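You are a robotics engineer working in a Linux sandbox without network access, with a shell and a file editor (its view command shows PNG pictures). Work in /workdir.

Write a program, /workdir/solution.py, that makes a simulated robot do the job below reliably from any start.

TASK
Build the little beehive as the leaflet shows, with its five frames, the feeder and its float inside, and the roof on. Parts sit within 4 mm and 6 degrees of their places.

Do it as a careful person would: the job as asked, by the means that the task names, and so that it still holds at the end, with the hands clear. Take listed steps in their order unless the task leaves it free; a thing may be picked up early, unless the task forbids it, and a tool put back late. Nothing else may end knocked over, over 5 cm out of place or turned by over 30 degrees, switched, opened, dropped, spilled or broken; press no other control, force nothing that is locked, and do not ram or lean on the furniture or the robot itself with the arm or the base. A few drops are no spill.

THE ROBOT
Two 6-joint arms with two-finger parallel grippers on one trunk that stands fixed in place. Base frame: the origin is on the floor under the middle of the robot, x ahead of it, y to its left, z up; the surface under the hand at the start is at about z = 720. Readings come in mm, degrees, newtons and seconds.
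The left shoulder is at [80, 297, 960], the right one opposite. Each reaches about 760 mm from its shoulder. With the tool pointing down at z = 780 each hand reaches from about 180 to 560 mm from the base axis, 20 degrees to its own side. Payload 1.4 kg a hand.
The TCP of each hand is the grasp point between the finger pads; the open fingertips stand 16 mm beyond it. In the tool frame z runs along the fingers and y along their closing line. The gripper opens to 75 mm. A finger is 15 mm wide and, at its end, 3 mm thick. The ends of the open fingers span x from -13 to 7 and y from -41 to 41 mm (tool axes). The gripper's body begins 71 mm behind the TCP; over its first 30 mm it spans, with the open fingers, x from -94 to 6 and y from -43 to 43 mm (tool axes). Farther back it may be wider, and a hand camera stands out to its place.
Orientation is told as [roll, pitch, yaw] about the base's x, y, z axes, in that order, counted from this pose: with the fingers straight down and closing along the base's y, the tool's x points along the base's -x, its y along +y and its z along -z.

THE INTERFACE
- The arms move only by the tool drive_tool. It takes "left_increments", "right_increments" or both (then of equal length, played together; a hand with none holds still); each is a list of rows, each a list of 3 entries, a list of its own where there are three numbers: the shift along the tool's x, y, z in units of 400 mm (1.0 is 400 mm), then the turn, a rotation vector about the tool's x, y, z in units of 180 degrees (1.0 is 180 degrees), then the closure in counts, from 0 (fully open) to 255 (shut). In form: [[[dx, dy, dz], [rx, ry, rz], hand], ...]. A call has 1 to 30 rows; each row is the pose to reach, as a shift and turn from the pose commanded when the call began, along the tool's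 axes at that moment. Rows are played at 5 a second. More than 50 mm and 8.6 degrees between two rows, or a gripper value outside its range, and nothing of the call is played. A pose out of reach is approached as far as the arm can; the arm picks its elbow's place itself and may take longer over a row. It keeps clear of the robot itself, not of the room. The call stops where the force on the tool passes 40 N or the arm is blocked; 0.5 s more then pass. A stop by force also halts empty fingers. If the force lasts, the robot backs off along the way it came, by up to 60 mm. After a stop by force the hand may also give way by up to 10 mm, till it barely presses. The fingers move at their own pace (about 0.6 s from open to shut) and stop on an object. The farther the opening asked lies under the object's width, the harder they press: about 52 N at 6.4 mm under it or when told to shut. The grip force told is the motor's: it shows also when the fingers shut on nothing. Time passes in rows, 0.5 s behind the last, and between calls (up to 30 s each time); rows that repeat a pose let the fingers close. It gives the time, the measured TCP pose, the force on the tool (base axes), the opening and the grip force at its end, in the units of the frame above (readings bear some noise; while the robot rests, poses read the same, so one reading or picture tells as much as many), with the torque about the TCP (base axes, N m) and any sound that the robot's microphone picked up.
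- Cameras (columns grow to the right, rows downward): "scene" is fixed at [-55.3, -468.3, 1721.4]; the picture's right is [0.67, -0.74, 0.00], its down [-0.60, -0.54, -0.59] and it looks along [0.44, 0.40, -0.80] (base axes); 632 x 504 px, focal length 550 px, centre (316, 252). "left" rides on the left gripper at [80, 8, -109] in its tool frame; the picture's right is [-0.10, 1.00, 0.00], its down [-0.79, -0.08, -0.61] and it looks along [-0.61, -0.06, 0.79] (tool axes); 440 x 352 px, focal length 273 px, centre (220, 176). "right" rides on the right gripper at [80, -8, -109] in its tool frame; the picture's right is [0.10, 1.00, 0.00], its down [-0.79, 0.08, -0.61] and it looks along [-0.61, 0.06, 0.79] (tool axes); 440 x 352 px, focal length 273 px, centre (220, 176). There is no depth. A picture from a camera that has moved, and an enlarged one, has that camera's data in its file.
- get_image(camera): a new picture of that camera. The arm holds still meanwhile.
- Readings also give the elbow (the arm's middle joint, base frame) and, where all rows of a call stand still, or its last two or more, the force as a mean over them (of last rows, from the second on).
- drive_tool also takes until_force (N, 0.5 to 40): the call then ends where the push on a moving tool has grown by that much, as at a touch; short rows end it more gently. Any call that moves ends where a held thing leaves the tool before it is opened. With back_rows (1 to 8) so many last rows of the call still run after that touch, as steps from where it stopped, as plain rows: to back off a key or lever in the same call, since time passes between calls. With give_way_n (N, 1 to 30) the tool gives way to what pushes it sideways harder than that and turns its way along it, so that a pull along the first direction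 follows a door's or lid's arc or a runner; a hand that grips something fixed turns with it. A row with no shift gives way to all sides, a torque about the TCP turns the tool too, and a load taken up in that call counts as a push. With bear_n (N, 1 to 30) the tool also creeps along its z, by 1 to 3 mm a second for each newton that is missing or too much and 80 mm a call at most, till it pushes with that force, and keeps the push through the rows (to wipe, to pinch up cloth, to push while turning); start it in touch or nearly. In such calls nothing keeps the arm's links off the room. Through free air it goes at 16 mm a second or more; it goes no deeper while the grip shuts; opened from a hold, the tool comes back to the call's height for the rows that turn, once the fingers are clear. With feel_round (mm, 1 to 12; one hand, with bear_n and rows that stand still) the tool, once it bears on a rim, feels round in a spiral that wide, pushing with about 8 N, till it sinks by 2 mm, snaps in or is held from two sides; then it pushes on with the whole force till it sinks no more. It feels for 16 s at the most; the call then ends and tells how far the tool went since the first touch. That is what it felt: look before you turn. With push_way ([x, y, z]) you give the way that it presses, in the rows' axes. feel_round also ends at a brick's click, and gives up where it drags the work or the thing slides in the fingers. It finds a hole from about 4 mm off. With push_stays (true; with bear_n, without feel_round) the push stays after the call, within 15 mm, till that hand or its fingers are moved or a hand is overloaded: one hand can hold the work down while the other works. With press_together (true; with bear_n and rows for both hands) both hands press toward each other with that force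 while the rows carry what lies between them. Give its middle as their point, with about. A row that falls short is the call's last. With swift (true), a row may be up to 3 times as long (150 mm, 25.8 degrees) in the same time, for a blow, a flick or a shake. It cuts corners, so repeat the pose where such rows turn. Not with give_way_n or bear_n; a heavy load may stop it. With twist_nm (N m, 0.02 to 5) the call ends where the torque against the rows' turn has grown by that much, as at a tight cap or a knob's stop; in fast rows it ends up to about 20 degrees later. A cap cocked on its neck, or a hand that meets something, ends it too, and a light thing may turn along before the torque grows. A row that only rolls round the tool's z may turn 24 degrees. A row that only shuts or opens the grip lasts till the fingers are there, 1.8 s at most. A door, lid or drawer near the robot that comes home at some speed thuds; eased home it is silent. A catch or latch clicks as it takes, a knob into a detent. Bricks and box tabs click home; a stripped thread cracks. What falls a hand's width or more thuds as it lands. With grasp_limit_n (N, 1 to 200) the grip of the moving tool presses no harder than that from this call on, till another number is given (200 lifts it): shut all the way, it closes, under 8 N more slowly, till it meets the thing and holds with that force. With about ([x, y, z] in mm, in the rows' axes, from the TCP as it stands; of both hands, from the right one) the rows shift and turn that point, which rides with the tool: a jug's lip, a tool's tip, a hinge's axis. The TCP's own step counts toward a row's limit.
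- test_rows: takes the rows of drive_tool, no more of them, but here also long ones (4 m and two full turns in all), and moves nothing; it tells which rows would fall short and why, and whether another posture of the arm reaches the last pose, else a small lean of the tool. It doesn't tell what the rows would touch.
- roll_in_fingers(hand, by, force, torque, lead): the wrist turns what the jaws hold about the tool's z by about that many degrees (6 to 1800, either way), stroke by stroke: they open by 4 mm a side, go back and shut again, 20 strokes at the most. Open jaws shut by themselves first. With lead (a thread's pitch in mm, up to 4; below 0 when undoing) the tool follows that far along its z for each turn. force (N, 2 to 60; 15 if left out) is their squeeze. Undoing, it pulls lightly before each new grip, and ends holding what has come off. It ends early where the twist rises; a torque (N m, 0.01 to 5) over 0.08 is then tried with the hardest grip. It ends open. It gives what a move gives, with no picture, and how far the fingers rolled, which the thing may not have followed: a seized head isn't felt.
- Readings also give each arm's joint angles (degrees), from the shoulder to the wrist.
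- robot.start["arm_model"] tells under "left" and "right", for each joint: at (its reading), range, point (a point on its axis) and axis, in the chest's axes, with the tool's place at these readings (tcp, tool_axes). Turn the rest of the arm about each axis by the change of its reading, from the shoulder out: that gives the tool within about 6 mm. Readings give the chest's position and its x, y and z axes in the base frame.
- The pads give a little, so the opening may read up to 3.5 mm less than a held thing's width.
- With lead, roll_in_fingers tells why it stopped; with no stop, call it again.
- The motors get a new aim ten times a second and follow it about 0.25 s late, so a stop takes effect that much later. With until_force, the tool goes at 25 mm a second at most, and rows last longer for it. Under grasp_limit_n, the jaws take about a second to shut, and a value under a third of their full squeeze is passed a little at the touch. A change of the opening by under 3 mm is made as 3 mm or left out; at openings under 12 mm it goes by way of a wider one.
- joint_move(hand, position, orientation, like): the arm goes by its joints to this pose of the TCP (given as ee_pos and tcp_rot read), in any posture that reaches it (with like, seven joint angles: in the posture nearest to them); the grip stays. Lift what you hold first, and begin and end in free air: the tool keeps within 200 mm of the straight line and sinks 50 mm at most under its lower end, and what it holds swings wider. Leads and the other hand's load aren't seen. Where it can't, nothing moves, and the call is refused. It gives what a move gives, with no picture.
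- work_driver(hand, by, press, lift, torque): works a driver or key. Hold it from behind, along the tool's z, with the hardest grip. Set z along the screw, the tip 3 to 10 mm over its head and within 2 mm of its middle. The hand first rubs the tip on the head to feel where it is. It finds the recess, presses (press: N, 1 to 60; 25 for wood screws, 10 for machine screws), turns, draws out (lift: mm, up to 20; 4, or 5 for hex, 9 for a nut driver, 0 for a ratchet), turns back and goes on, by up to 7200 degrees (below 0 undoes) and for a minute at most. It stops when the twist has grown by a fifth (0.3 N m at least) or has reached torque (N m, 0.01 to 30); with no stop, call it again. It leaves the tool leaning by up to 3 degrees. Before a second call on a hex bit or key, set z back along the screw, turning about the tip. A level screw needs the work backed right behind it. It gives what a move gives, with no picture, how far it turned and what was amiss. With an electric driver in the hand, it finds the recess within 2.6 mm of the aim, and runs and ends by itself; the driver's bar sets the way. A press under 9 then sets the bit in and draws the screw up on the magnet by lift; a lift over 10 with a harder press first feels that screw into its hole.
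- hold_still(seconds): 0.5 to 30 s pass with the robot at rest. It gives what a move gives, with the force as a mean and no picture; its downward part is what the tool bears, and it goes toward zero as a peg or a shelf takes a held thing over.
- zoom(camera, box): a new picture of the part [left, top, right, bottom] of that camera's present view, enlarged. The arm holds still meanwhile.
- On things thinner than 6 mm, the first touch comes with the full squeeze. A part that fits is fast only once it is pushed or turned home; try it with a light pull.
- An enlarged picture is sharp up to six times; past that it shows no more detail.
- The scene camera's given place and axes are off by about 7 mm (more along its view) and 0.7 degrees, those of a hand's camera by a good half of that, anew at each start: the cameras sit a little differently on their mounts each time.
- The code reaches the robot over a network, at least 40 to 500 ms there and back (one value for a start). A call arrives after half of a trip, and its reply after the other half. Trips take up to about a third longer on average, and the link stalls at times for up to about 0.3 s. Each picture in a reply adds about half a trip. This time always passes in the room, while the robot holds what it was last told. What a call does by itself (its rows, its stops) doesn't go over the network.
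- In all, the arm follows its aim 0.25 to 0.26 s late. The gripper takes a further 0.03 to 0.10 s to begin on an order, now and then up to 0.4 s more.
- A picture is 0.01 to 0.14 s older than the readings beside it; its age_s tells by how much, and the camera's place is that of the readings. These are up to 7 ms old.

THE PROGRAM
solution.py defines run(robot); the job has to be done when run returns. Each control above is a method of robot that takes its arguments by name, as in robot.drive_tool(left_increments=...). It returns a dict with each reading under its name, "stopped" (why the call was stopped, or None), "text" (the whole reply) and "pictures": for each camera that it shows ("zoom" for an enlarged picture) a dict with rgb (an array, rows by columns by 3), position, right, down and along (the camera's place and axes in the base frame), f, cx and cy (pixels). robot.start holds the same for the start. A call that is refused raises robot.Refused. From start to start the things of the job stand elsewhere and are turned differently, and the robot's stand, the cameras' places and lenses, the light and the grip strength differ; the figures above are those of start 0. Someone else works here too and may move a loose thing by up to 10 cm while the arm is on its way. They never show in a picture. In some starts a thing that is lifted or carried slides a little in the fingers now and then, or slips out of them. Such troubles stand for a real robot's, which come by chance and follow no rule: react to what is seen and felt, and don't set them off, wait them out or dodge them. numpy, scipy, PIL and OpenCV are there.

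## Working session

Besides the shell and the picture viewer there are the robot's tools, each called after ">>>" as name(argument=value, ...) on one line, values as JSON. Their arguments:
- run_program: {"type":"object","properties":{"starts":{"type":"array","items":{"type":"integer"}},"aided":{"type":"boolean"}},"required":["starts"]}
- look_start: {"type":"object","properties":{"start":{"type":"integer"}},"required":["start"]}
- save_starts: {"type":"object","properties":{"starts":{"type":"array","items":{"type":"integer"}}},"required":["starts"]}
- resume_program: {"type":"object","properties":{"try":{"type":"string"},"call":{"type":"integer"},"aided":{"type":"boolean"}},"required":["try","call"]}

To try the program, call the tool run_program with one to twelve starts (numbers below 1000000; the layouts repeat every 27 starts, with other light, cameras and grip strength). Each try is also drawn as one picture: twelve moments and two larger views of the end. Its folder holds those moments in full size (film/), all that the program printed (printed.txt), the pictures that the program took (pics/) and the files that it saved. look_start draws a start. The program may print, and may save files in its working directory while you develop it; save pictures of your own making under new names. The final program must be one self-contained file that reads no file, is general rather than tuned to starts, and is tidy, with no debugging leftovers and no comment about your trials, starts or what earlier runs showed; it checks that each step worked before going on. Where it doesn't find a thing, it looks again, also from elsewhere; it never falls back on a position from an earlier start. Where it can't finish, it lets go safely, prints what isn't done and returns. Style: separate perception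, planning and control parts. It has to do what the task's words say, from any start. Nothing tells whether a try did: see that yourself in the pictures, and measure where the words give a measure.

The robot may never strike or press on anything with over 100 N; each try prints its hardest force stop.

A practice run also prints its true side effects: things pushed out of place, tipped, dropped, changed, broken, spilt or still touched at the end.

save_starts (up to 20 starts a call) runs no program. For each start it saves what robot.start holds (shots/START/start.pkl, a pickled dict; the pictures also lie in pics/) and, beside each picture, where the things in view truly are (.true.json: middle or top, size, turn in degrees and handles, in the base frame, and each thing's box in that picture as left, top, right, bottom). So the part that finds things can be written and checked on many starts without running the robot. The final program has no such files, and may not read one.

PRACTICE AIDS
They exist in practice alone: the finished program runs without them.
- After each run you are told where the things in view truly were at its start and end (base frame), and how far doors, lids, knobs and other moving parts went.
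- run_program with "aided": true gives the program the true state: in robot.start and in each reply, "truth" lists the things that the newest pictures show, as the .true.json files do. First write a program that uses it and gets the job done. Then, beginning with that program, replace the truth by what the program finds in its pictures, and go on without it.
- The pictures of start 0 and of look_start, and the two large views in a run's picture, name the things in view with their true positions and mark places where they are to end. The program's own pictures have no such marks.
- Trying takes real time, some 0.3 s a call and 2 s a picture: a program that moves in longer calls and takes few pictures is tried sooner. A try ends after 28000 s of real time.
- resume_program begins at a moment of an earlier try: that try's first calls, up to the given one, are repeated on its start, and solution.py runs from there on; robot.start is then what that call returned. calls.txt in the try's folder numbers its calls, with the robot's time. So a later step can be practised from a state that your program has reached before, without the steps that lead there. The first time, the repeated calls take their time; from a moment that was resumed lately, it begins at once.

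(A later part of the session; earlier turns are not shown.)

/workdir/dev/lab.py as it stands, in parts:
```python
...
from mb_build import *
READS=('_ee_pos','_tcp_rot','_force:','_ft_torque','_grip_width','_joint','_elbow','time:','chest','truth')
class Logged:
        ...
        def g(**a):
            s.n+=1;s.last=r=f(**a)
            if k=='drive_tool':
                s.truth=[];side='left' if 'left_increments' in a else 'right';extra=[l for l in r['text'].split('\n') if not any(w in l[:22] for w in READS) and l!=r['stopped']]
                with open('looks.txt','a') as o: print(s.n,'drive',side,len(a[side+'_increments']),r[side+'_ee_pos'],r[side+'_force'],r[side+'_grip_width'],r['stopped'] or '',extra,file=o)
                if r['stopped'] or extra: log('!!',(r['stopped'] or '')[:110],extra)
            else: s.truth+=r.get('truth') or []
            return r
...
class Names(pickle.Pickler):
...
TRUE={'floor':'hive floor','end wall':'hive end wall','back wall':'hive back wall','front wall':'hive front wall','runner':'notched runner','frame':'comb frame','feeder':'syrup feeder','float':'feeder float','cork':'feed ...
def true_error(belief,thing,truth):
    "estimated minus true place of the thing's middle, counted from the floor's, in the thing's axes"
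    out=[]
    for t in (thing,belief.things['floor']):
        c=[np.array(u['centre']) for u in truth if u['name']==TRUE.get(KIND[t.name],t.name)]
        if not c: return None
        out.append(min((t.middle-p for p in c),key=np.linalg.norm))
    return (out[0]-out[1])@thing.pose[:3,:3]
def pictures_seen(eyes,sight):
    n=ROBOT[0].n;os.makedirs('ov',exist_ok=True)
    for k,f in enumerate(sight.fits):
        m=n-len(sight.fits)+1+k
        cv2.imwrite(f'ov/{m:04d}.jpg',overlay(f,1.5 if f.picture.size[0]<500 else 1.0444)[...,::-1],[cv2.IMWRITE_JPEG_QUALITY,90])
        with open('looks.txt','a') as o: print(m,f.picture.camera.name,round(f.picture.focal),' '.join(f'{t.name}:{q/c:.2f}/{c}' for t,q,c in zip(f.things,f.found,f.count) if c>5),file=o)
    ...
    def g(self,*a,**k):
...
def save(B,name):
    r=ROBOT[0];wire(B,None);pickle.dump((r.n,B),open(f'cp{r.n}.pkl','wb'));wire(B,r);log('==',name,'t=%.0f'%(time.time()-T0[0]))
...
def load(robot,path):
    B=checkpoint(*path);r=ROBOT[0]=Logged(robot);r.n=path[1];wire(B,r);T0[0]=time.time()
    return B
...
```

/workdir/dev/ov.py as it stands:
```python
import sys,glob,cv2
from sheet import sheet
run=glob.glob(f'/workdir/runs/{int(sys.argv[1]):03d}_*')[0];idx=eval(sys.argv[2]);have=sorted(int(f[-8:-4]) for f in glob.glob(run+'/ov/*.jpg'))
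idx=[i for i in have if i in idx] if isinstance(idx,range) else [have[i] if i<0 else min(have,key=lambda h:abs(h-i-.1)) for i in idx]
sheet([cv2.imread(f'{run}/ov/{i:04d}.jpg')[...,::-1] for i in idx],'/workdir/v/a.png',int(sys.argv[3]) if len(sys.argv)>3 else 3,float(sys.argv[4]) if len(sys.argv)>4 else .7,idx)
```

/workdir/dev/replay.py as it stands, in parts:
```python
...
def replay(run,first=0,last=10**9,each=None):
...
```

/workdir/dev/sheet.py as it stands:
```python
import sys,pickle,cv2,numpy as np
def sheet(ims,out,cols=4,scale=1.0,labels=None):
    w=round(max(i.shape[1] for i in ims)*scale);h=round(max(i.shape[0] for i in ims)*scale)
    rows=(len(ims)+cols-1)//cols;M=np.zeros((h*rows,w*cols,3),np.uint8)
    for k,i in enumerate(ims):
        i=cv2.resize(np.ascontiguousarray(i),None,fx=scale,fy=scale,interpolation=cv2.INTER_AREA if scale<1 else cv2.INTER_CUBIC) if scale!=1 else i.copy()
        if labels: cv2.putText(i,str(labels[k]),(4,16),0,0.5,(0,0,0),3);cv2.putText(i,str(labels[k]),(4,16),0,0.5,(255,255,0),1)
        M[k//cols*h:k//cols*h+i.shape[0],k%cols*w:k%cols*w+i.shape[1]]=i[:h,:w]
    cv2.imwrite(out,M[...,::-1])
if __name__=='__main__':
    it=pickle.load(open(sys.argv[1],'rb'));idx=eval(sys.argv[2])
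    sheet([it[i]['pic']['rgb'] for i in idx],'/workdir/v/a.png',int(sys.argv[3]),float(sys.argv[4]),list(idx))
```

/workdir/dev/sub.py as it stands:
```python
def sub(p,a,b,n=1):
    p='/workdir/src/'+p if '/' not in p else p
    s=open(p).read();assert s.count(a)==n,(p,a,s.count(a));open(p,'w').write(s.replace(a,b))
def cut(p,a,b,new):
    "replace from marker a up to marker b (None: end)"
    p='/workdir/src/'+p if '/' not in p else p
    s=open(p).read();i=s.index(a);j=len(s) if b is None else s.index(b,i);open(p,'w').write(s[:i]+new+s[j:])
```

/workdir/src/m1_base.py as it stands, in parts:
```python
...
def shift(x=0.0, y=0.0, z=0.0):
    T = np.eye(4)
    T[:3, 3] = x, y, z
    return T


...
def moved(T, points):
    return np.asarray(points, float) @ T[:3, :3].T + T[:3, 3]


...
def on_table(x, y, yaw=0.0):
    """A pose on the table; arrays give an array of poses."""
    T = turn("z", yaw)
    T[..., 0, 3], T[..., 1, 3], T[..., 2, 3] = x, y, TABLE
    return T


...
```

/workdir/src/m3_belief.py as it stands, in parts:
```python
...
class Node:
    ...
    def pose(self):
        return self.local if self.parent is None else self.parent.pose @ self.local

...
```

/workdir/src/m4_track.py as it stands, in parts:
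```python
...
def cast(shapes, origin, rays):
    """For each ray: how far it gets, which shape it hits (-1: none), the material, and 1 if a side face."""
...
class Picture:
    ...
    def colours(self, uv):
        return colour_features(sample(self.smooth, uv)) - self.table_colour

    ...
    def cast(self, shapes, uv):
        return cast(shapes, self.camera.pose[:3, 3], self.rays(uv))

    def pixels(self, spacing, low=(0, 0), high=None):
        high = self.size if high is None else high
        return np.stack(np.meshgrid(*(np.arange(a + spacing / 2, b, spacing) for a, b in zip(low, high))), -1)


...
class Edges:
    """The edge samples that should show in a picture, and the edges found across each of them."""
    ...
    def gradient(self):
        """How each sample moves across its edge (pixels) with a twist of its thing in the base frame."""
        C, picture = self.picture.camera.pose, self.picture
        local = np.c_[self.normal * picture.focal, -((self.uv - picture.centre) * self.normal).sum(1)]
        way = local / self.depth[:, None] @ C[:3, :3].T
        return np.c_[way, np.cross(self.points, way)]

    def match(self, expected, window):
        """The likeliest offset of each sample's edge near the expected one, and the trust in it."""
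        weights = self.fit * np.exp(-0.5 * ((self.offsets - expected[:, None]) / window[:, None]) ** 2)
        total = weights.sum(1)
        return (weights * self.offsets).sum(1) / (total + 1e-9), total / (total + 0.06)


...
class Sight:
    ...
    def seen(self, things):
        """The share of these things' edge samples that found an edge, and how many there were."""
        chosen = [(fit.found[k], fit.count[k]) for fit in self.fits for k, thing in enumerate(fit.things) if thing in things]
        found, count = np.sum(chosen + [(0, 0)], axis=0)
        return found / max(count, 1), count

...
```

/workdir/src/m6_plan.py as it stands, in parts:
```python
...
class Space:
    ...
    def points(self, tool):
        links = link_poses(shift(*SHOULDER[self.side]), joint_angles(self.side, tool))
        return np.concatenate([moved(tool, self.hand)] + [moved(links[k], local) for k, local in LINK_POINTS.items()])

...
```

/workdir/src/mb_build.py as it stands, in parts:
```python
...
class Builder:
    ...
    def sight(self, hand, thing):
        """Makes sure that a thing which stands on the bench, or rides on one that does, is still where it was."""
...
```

```bash
cd /workdir; sed -i "s/READS=('_ee_pos',/READS=('joints allow','_mean force','stops so far','_ee_pos',/" dev/lab.py; grep -v "joints allow\|^  \|reach\|in hand" runs/021_start9/printed.txt | cut -c1-150 | sed -n '1,125p' | awk '{printf "%s; ", $0} /placed/{print ""}'; echo; cd dev; time OMP_NUM_THREADS=1 python3 replay.py 21 > /tmp/r.txt; awk '{printf "%s; ", $0} NR%4==0{print ""}' /tmp/r.txt | sed 's/hive //g' | cut -c1-260
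```

```text
0 == start t=0; 56 survey floor 7/0; wall rack 7/-0; runner rack 7/-0; frame rack 7/-0; crown board 7/-0; roof 9/-0; entrance block 6/0;; 56 == end wall 1 t=87; 56 site 22 390.2 130.1 -94.92501995057404 ['float']; 88 slid -6.3 -2.8 0.0 -0.0 0.0 -1.0; 88 plan end wall 1 left 7; 106 align 0.2 0.3 -0.9 0.1 -0.0 -0.1 0.23; 109 pushed 0.2 0.5 108.9 0.1 -0.0 -0.0; 112 down 2.5 0.3 -0.1 0.3 -0.6 -0.0; 116 placed 1.7 0.5 -0.0 0.0 -0.1 0.0 0.89/127; 
116 == end wall 2 t=194; 116 plan end wall 2 left 6; 132 align -0.2 0.4 -1.1 0.0 -0.0 0.1 0.30; 135 pushed -0.3 -0.2 107.5 -0.0 0.0 0.1; 138 down 1.9 0.2 0.1 0.4 -0.1 -0.1; 142 placed 1.9 0.5 0.1 0.1 -0.1 0.0 0.88/152; 
142 == back wall t=224; 142 plan back wall left 7; 158 align -0.4 0.0 -0.3 0.0 0.1 -0.2 0.26; 161 pushed 0.4 -0.2 107.6 -0.0 0.1 -0.2; 164 down 2.3 -0.5 -0.0 0.0 -0.2 -0.1; 168 placed 1.4 -0.2 -0.1 0.1 -0.1 0.0 0.86/330; 
168 == front wall t=256; 168 plan front wall left 3; 184 align -0.5 0.9 -0.5 0.4 0.1 -0.0 0.44; 187 pushed -0.9 0.2 108.4 0.0 0.2 -0.0; 190 down 0.5 -0.1 0.6 0.1 0.1 -0.0; 194 placed 1.0 -0.4 0.1 0.2 0.0 -0.1 0.59/335; 
194 == entrance block t=289; 194 plan entrance block left 4; 210 align -1.4 -0.1 0.4 0.3 0.2 -0.0 0.32; 213 align -0.8 0.1 -0.6 0.2 0.3 0.0 0.28; 216 pushed -0.3 0.1 0.3 0.1 -0.0 -0.1; 222 placed -0.4 2.8 0.1 0.6 0.0 0.1 0.81/106; 
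222 == runner 1 t=327; 222 plan runner 1 left 2; 238 align -0.6 -0.4 0.4 0.1 0.3 0.1 0.33; 241 pushed 0.8 0.3 1.8 0.1 -0.1 0.2; 244 down 0.8 -0.1 -1.6 -0.2 -0.5 0.2; 248 placed -2.4 0.5 -0.4 0.0 -0.0 0.1 0.81/161; 
248 == runner 2 t=369; 248 plan runner 2 left 4; 264 align -0.4 -0.9 0.1 -0.2 0.2 0.0 0.43; 267 pushed -0.2 -0.3 3.2 -0.1 -0.0 -0.2; 270 down 0.9 -0.2 -0.7 0.0 -1.2 0.0; 274 placed -1.2 0.4 -0.2 0.9 -0.2 0.2 0.68/137; 
274 == frame 1 t=408; 274 plan frame 1 left 7; 295 align -0.5 -1.4 1.2 -0.0 -0.0 -0.1 0.18; 298 align -0.1 0.2 -0.4 -0.1 -0.1 -0.1 0.15; 301 pushed 0.8 -0.1 2.8 -0.0 -0.0 -0.1; 304 down 1.5 0.0 0.7 0.1 -0.3 -0.1; 308 placed 2.1 -0.7 -0.0 0.1 -0.1 -1.5 0.78/167; 
308 == frame 2 t=450; 308 plan frame 2 left 7; 324 align -0.9 0.9 0.3 0.5 0.2 -0.0 0.18; 327 align 0.7 0.3 1.5 -0.1 -0.3 -0.1 0.16; 330 pushed 1.3 0.4 1.8 0.0 -0.8 0.0; 333 down 0.5 0.5 0.8 0.1 -0.2 0.1; 337 placed 2.6 -0.1 0.1 0.1 -0.0 -1.3 0.80/173; 
337 == frame 3 t=491; 337 plan frame 3 left 23; 353 align 0.0 0.2 -0.5 0.4 -0.0 -0.1 0.16; 356 align -0.4 -2.2 -0.1 0.2 0.1 -0.4 0.17; 359 align -0.1 -0.8 -0.1 -0.0 0.1 -0.2 0.16; 362 pushed 1.3 -0.6 3.4 -0.1 -0.8 -0.2; 365 down 0.9 -0.1 0.9 0.1 -0.4 -0.2; 369 placed 2.8 -0.9 0.1 -0.0 -0.1 -1.6 0.80/160; 
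369 == frame 4 t=530; 369 plan frame 4 right 23; 387 align -2.2 -2.6 -4.7 -0.8 0.5 0.2 0.17; 390 align 0.5 -1.3 -0.9 -0.7 0.1 -0.1 0.14; 393 align 2.1 2.1 4.9 0.5 -0.4 -0.2 0.16; 396 align 1.9 1.1 2.8 0.1 -0.4 -0.2 0.16; 399 align 1.5 0.3 -0.4 0.1 -0.6 -0.1 0.17; 402 align 1.4 -0.8 -0.9 -0.1 -0.3 -0.1 0.16; 405 pushed 0.9 -0.4 5.1 -0.1 -0.3 -0.1; 408 down -0.1 -0.1 1.2 -0.1 -0.0 -0.1; 412 placed 1.5 -1.4 0.2 -0.2 -0.0 -1.4 0.79/117; 
412 == frame 5 t=595; 412 plan frame 5 right 7; 428 align -1.6 -0.3 -0.9 -0.1 0.4 0.1 0.15; 431 align -1.4 1.7 1.8 0.5 0.0 0.2 0.17; 434 align 0.4 -0.4 0.3 -0.3 -0.2 -0.1 0.16; 437 pushed 0.6 0.3 3.0 -0.1 -0.4 0.0; 440 down 0.9 0.8 0.9 0.1 -0.3 0.1; 444 placed 2.0 -0.7 -0.0 -0.1 -0.1 -1.5 0.82/125; 
444 == feeder t=633; 444 plan feeder right 7; 460 align -0.5 -2.3 -1.8 -0.7 0.2 -0.2 0.20; 463 align 0.3 -0.0 0.0 0.2 -0.4 -0.1 0.17; 466 align 16.0 8.8 24.9 1.2 -4.6 -0.2 0.32; 469 align 17.3 10.1 27.7 1.3 -5.3 0.1 0.29; 472 align 16.0 5.7 16.6 0.4 -4.1 -0.2 0.39; 475 align 17.0 6.1 16.0 1.1 -4.1 -0.4 0.35; 478 moved floor 0.31/1852 -> 0.78/1680; 478 pushed -12.2 7.6 42.5 1.3 -6.8 -5.2; 481 felt -8.1 3.2 43.8 -0.5 -10.0 -7.1; 484 align 13.6 5.7 18.3 -1.0 -4.9 -1.7 0.57; 487 align 10.8 4.1 12.5 0.2 -3.2 -1.6 0.55; 490 align 12.3 9.6 25.0 1.0 -4.2 -1.2 0.44; 493 align 14.2 4.6 15.4 1.2 -3.2 -1.3 0.47; 496 moved floor 0.35/1869 -> 0.79/1697; 496 pushed -12.4 6.0 38.4 1.5 -5.2 -6.3; 499 felt -5.1 0.3 39.4 -0.9 -10.3 -8.5; 502 align 11.6 6.2 19.5 -0.7 -4.5 -2.5 0.50; 505 align 12.2 4.5 12.5 0.3 -3.3 -1.5 0.48; 508 align 12.2 3.2 10.9 0.3 -3.0 -1.6 0.46; 511 align 11.0 4.4 9.7 0.6 -2.7 -1.1 0.54; 514 moved floor 0.35/1891 -> 0.78/1726; 514 pushed -10.5 3.6 36.2 0.8 -6.2 -6.6; 517 felt -9.6 4.5 36.0 1.8 -6.5 -9.1; Traceback (most recent call last):; m9_hand.Trouble: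 the feeder won't go in; 
103 end wall 1 left -1.1 0.0 -0.0 0.85/180 0.88/295; 106 end wall 1 left -0.9 0.4 0.4 0.86/180 0.87/290; 109 end wall 1 left -0.8 -0.4 0.3 0.86/171 0.88/302; 112 end wall 1 left -1.1 0.0 -0.7 0.80/61 0.86/291; 
129 end wall 2 left -0.7 0.5 -0.3 0.87/154 0.87/522; 132 end wall 2 left -0.3 0.1 0.2 0.82/171 0.87/502; 135 end wall 2 left -0.5 0.6 -0.2 0.82/165 0.87/518; 138 end wall 2 left 0.5 0.5 -0.6 0.90/94 0.87/558; 
155 back wall left 0.2 -0.5 -0.1 0.81/339 0.86/558; 158 back wall left 0.8 -0.5 0.1 0.82/337 0.85/558; 161 back wall left 0.6 -0.8 0.0 0.82/338 0.85/590; 164 back wall left 0.4 -0.3 0.3 0.87/221 0.84/585; 
181 front wall left 1.1 0.7 0.4 0.69/322 0.86/1015; 184 front wall left 0.8 1.1 -0.2 0.69/321 0.86/1030; 187 front wall left -0.5 0.7 0.7 0.69/313 0.86/1032; 190 front wall left -0.1 0.2 -0.1 0.67/262 0.85/898; 
207 entrance block left -1.1 0.0 0.5 0.68/66 0.80/1089; 210 entrance block left -1.6 -0.7 0.0 0.72/56 0.80/1057; 213 entrance block left -1.2 0.0 -0.2 0.73/55 0.80/1052; 216 entrance block left -2.0 -0.5 -0.1 0.73/57 0.79/1010; 
235 runner 1 left -2.6 0.9 -0.6 0.88/163 0.78/1293; 238 runner 1 left -3.4 0.6 0.1 0.78/142 0.77/1211; 241 runner 1 left -2.4 0.3 -1.1 0.82/116 0.77/1188; 244 runner 1 left -1.8 0.1 -1.5 0.83/115 0.77/1179; 
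261 runner 2 left -2.2 -1.1 -0.6 0.71/128 0.80/1279; 264 runner 2 left -2.7 -1.2 -0.1 0.71/125 0.83/1138; 267 runner 2 left -2.6 -0.6 -0.6 0.69/100 0.83/1162; 270 runner 2 left -1.8 -0.6 -0.4 0.69/105 0.83/1149; 
292 frame 1 left 3.1 -0.2 0.3 0.77/222 0.83/1285; 295 frame 1 left 2.7 -0.0 -0.4 0.78/225 0.83/1302; 298 frame 1 left 3.5 -0.4 -0.0 0.70/141 0.82/1431; 301 frame 1 left 3.4 0.1 0.2 0.72/104 0.81/1370; 
304 frame 1 left 2.8 -0.1 0.0 0.75/92 0.83/1311; 321 frame 2 left 1.4 -0.7 -0.2 0.78/209 0.83/1316; 324 frame 2 left 1.2 -0.2 -0.1 0.80/210 0.83/1316; 327 frame 2 left 1.6 -0.5 0.0 0.74/142 0.82/1438; 
330 frame 2 left 1.6 -0.5 0.3 0.76/100 0.81/1294; 333 frame 2 left 2.4 -0.3 -0.7 0.73/101 0.81/1287; 350 frame 3 left 0.6 -0.6 0.4 0.77/210 0.81/1362; 353 frame 3 left 0.8 -0.7 0.1 0.80/205 0.82/1361; 
356 frame 3 left 0.2 -1.0 0.5 0.75/127 0.81/1314; 359 frame 3 left 0.6 -0.4 0.5 0.76/134 0.82/1310; 362 frame 3 left 0.3 -0.4 -0.0 0.74/96 0.83/1169; 365 frame 3 left 0.2 -0.0 0.5 0.73/91 0.84/1152; 
384 frame 4 right 0.0 -0.2 0.0 0.76/229 0.83/1524; 387 frame 4 right -0.6 -0.5 -0.1 0.76/215 0.83/1545; 390 frame 4 right -0.1 -0.6 -0.2 0.76/217 0.84/1536; 393 frame 4 right -0.6 -0.6 -0.4 0.83/109 0.82/1516; 
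396 frame 4 right -0.7 -1.3 -0.6 0.84/101 0.82/1492; 399 frame 4 right -0.5 -0.9 0.2 0.83/91 0.82/1488; 402 frame 4 right -0.6 -0.8 -0.3 0.84/93 0.82/1485; 405 frame 4 right 0.8 -30.4 3.5 0.85/61 0.84/1374; 
408 frame 4 right -0.0 -30.2 -0.3 0.80/55 0.84/1332; 425 frame 5 right -1.9 -1.1 -0.2 0.79/229 0.84/1621; 428 frame 5 right -1.7 -0.7 -0.4 0.79/225 0.84/1620; 431 frame 5 right -1.8 -29.6 13.5 0.83/108 0.83/1753; 
434 frame 5 right -2.3 -1.1 -0.2 0.84/101 0.82/1746; 437 frame 5 right -0.2 -30.7 1.4 0.87/64 0.83/1592; 440 frame 5 right 0.1 -30.3 -0.6 0.85/55 0.83/1551; 457 feeder right -5.4 -1.0 -2.7 0.58/246 0.84/1660; 
460 feeder right -5.8 -1.5 -2.3 0.59/247 0.84/1628; 463 feeder right -5.1 -1.0 -2.4 0.58/252 0.84/1625; 466 feeder right 9.8 -2.8 -13.5 0.24/191 0.24/1836; 469 feeder right 10.6 -1.6 -10.9 0.25/197 0.25/1828; 
472 feeder right 9.7 -5.3 -21.6 0.30/181 0.21/1832; 475 feeder right 10.6 -5.6 -22.3 0.32/178 0.21/1821; 478 moved floor 0.31/1852 -> 0.78/1680; 478 feeder right -15.2 -3.4 -6.5 0.29/168 0.78/1680; 
481 feeder right -13.5 -2.0 -7.1 0.35/166 0.78/1695; 484 feeder right 6.0 0.1 -19.9 0.33/181 0.22/1849; 487 feeder right 5.0 -3.0 -25.3 0.31/188 0.23/1816; 490 feeder right 6.1 1.8 -13.0 0.27/197 0.27/1837; 
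493 feeder right 8.5 -2.6 -22.5 0.31/188 0.22/1841; 496 moved floor 0.35/1869 -> 0.79/1697; 496 feeder right -14.5 -2.0 -10.9 0.32/187 0.79/1697; 499 feeder right -12.2 -1.8 -11.8 0.42/191 0.78/1731; 
502 feeder right 3.8 2.2 -18.4 0.31/210 0.30/1896; 505 feeder right 5.5 -1.7 -25.3 0.34/202 0.22/1873; 508 feeder right 5.7 -2.0 -26.9 0.32/202 0.21/1885; 511 feeder right 4.8 -1.3 -28.0 0.35/202 0.21/1881; 
514 moved floor 0.35/1891 -> 0.78/1726; 514 feeder right -13.5 -1.5 -13.1 0.39/207 0.78/1726; 517 feeder right -13.7 -2.0 -13.2 0.43/208 0.79/1772; 80 rms [5.08 7.69 8.94] max [15.19 30.68 27.99]; 
real	0m40.119s
user	0m39.820s
sys	0m0.244s
```

```bash
cd /workdir; grep -E "^4[45][0-9] (reach|in hand)" runs/021_start9/printed.txt; cd dev; python3 ov.py 21 "[450,453,456,457]" 2 1.0
```

```text
450 reach feeder -0.9 0.4 -0.7 -0.2 0.1 0.0
453 in hand 21.1 -0.8 0.1 -2.0 -0.4 -1.3 0.2
```

View /workdir/v/a.png

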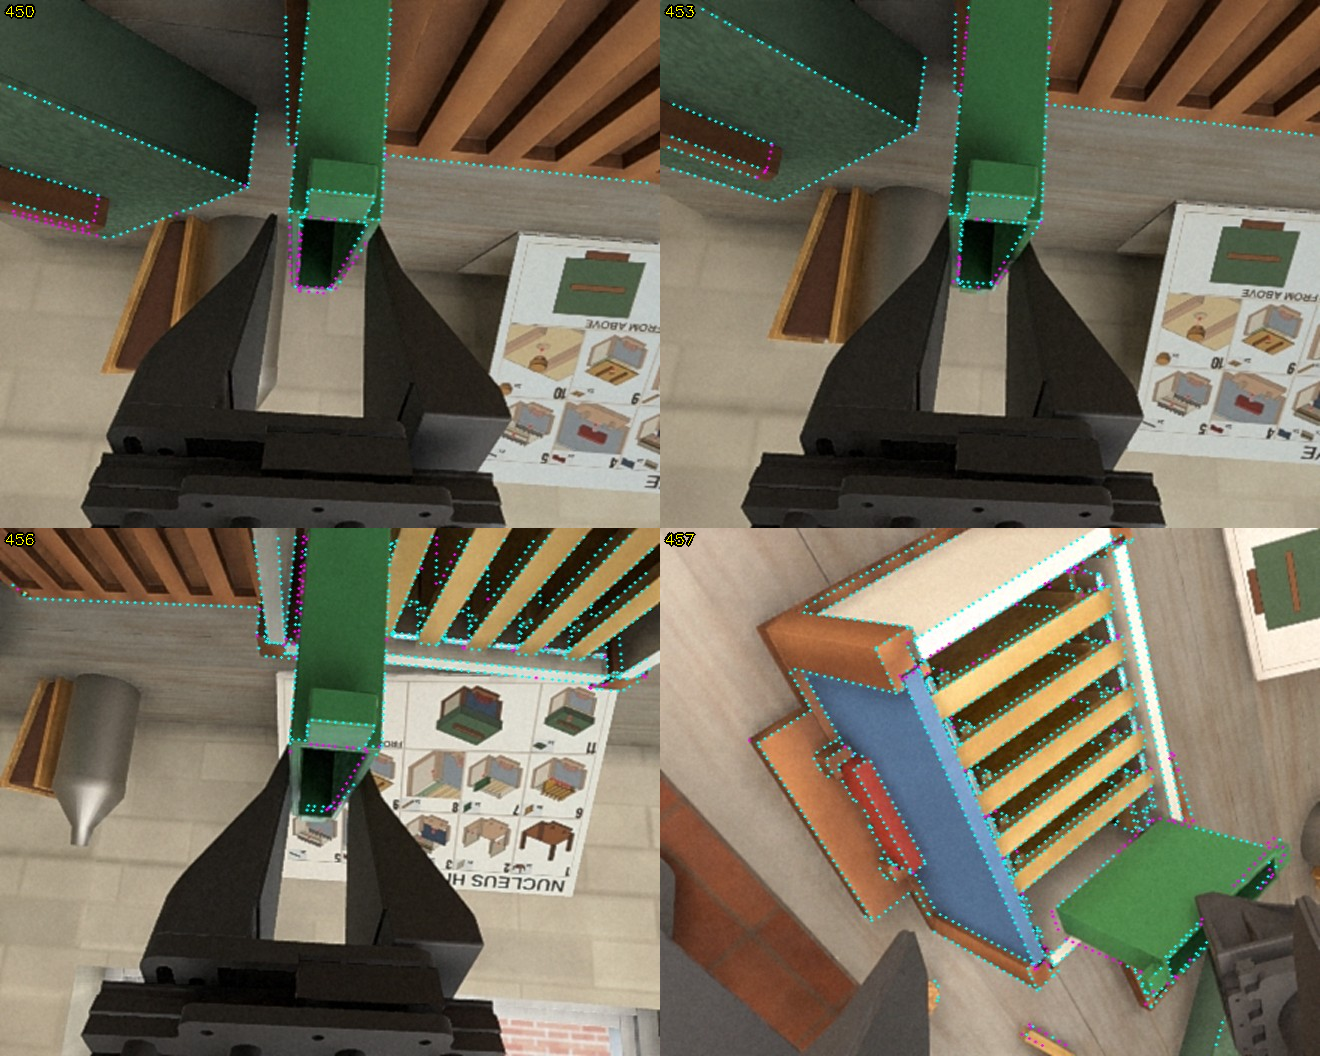

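```bash
cd /workdir/dev; cat > raw.py <<'E'
"raw.py RUN scale call:x0,y0,x1,y1 ... crops of raw pictures (native px)"
from lab import *
run=int(sys.argv[1]);sc=float(sys.argv[2]);d=glob.glob('/workdir/runs/%03d_*'%run)[0]
want=[(int(a.split(':')[0]),[int(v) for v in a.split(':')[1].split(',')]) for a in sys.argv[3:]]
class U(pickle.Unpickler):
    def persistent_load(s,p): return p
o=open(d+'/ops.bin','rb');P={}
while True:
    try: n,cls,name,a,k,truth=U(o).load()
    except EOFError: break
    if name=='explain':
        for j,p in enumerate(a[0]): P[n-len(a[0])+1+j]=p[2]
ims=[]
for n,(x0,y0,x1,y1) in want:
    im=cv2.imdecode(np.frombuffer(P[min(P,key=lambda h:abs(h-n-.1))],np.uint8),1)[y0:y1,x0:x1,::-1]
    im=(255*(im/255.)**.7).astype(np.uint8);ims.append(cv2.resize(im,None,fx=sc,fy=sc,interpolation=cv2.INTER_CUBIC))
h=max(i.shape[0] for i in ims);cv2.imwrite('/workdir/v/a.png',np.hstack([np.pad(i,((0,h-len(i)),(0,4),(0,0))) for i in ims]))
E
python3 raw.py 21 5 450:180,90,270,210 457:255,185,435,330
```

```text
(no output)
```

View /workdir/v/a.png

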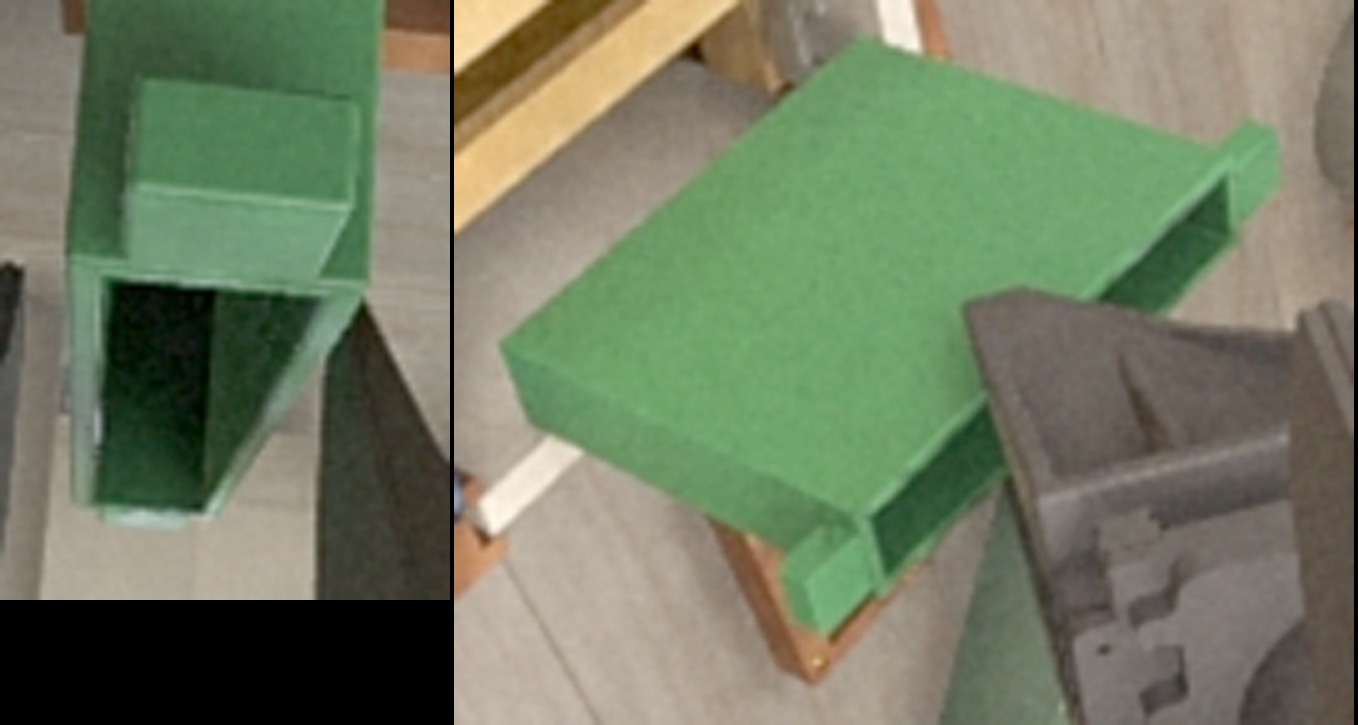

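```bash
cd /workdir/dev; python3 - <<'E'
from sub import *
cut('/workdir/dev/lab.py','def true_error(','def pictures_seen','''def true_error(belief,thing,truth):
    "estimated minus true place of the thing's middle in the hive, in the thing's axes"
    F=[u for u in truth if u['name']=='hive floor'];c=[np.array(u['centre']) for u in truth if u['name']==TRUE.get(KIND[thing.name],thing.name)]
    if not F or not c: return None
    fl=belief.things['floor'];T=on_table(*F[0]['centre'][:2],F[0]['yaw'])@shift(0,19.1,0);L=inv(fl.pose)@thing.pose
    e=min((moved(L,thing.shape.middle)-moved(inv(T),p) for p in c),key=np.linalg.norm)
    return e@L[:3,:3] if np.linalg.norm(e)<25 else None
''')
E
cat > geo.py <<'E'
"per-edge residuals of the shapes: geo.py 'run:first:last' ..."
from replay import *
from collections import defaultdict
H=defaultdict(lambda:np.zeros((3,3)));G=defaultdict(lambda:np.zeros(3));N=defaultdict(lambda:np.zeros(3));COL=[];seen=set()
def each(B,n,sight,truth):
    for f in sight.fits:
        if not f.things: continue
        P=f.picture;sh=[(t.shape,t.pose) for t in f.things]+f.others;e=Edges(P,f.things,sh)
        if not len(e.uv): continue
        off,m=e.match(np.zeros(len(e.uv)),np.full(len(e.uv),1.6));g=e.gradient()[:,:3];m9=e.match(np.zeros(len(e.uv)),np.full(len(e.uv),.9))[1]
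        for k,t in enumerate(f.things):
            key=(P.camera.name,t.name,tuple(np.round((inv(P.camera.pose)@t.pose)[:3,3]/15)))
            if f.found[k]<.4*f.count[k] or key in seen: continue
            seen.add(key)
            for ed in np.unique(e.edge[e.thing==k]):
                s=e.edge==ed;a=g[s]@t.pose[:3,:3];w=m[s]/(.3+m[s].sum()*.1);kk=(KIND.get(t.name,t.name),ed%1000)
                H[kk]+=a.T@(a*w[:,None]);G[kk]+=a.T@(w*off[s]);N[kk]+=[s.sum(),m9[s].sum(),1]
        uv=P.pixels(7).reshape(-1,2);c=[np.array(P.cast(sh,uv+d)[1:]) for d in ((0,0),(2.5,0),(-2.5,0),(0,2.5),(0,-2.5))];ok=np.all([(x==c[0]).all(0) for x in c],0)&(c[0][0]>=0)&(c[0][0]<len(f.things))
        if ok.any(): COL.append(np.c_[c[0][1:,ok].T,P.colours(uv[ok])][(f.found>.45*f.count)[c[0][0,ok]]])
only=[a for a in sys.argv[1:] if ':' not in a]
for a in sys.argv[1:]:
    if ':' in a: replay(*map(int,a.split(':')),each=each)
for (kind,ed) in sorted(H):
    if only and kind not in only: continue
    sp=SHAPES[kind];p=sp.points[sp.edge==ed];n=N[kind,ed];C=np.linalg.inv(H[kind,ed]+np.eye(3)/1.5**2);d=C@G[kind,ed]
    if n[0]>40 and (np.abs(d).max()>.45 or n[1]/n[0]<.5): print('%-12s'%kind[:12],p.mean(0).round(1),'xyz'[np.abs(sp.along[sp.edge==ed][0]).argmax()],'n %d/%d m %.2f'%(n[0],n[2],n[1]/n[0]),'d',d.round(1),'sd',np.sqrt(np.diag(C)).round(1))
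np.save('/tmp/col.npy',np.concatenate(COL))
E
export OMP_NUM_THREADS=1; python3 geo.py 21:0:465 | sed 's/  */ /g' | grep -v "runner \[\|^floor" | head -90
```

```text
back wall [-98.9 -4.9 57.5] z n 84/10 m 0.74 d [-0.5 0.3 -0. ] sd [0.3 0.1 1.5]
back wall [ -0. -17.8 68.6] x n 1052/51 m 0.77 d [ 0. 0.5 -0.7] sd [1.5 0.1 0.1]
crown board [ 0. -85.9 11.2] x n 138/9 m 0.77 d [-0. -0.3 -1.1] sd [1.5 0.1 0.6]
crown board [-115.9 0. 6.1] y n 155/8 m 0.76 d [ 0.1 0. -0.6] sd [0.3 1.5 0.4]
crown board [-115.9 0. 11.2] y n 153/8 m 0.88 d [-0.7 0. 0.3] sd [0.3 1.5 0.4]
crown board [-56.8 0. 11.3] y n 104/8 m 0.92 d [-0.2 0. 0.5] sd [0.4 1.5 0.4]
end wall [68.9 -4.9 57.5] z n 95/25 m 0.84 d [0.4 0.7 0. ] sd [0.1 0.2 1.5]
feeder [-54.8 10.9 46.5] z n 53/9 m 0.67 d [ 0.5 -0. -0. ] sd [0.6 0.1 1.5]
feeder [-54.8 -10.9 46.5] z n 146/19 m 0.61 d [ 0.6 -0.3 0. ] sd [0.2 0.1 1.5]
feeder [52.1 0. 92.9] y n 67/31 m 0.72 d [ 0.5 -0. -0.1] sd [0.4 1.5 0.2]
feeder [68.9 0. 92.9] y n 58/27 m 0.58 d [ 1.2 0. -0.6] sd [0.5 1.5 0.2]
frame [ 0. -1.3 0.2] x n 100/10 m 0.12 d [ 0. 2.3 -2.1] sd [1.5 0.8 1.1]
frame [48.2 -9.9 42.3] z n 179/44 m 0.73 d [ 1.9 0. -0. ] sd [0.4 0.1 1.5]
frame rack [ 0. -220.2 17.2] x n 87/15 m 0.78 d [-0. 0.2 0.7] sd [1.5 0.2 0.4]
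front wall [-98.9 -4.9 57.5] z n 73/9 m 0.76 d [ 0.9 -0.4 0. ] sd [0.4 0.2 1.5]
front wall [ -0. -17.8 68.6] x n 221/9 m 0.87 d [ 0. 0.1 -0.5] sd [1.5 0.2 0.4]
front wall [ -0. -14.2 78.2] x n 117/6 m 0.61 d [ 0. -0.3 -0.5] sd [1.5 0.3 1.2]
front wall [-0. -9.9 78.2] x n 71/4 m 0.77 d [-0. -1. 0.3] sd [1.5 0.5 1.4]
roof [ -0. -96.9 49.9] x n 263/25 m 0.83 d [-0. -0.6 -0.7] sd [1.5 0.4 0.2]
roof [126.9 -0. 49.9] y n 225/22 m 0.87 d [ 0.3 -0. -0.7] sd [0.2 1.5 0.2]
roof [ 0. -8.5 67.9] x n 177/20 m 0.81 d [0. 0.1 1.1] sd [1.5 0.4 0.2]
wall rack [-112.8 -13.6 17.8] z n 42/10 m 0.78 d [ 0.6 -0.1 -0. ] sd [0.3 0.2 1.5]
```

```bash
cd /workdir; ls; wc -l src/*.py dev/*.py; cat solution.py
```

```text
bak
dev
pics
runs
shots
solution.py
src
start0
tools_montage.py
v
   154 src/m1_base.py
   192 src/m2_shapes.py
   229 src/m3_belief.py
   245 src/m4_track.py
   211 src/m5_search.py
   134 src/m6_plan.py
   135 src/m7_steps.py
   183 src/m8_site.py
    98 src/m9_hand.py
    96 src/ma_scout.py
   299 src/mb_build.py
    54 dev/ba.py
    21 dev/colstat.py
    14 dev/cst.py
    27 dev/dbg.py
     9 dev/fing.py
    27 dev/geo.py
     8 dev/k2.py
    47 dev/k3.py
    16 dev/kfit.py
    50 dev/kin0.py
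    82 dev/lab.py
   143 dev/meas.py
     5 dev/ov.py
    39 dev/pgeo.py
    17 dev/raw.py
    45 dev/rec.py
    30 dev/replay.py
    14 dev/room.py
    12 dev/sheet.py
     7 dev/show.py
     7 dev/sub.py
    15 dev/t1.py
     6 dev/t10.py
    15 dev/t11.py
    25 dev/t2.py
    31 dev/t3.py
    11 dev/t4.py
    15 dev/t5.py
    29 dev/t6.py
    44 dev/t7.py
    14 dev/t8.py
    15 dev/t9.py
     9 dev/top.py
    12 dev/track.py
  2891 total
import sys; sys.path.insert(0,'/workdir/dev')
from lab import *
def run(robot): main(robot)
```

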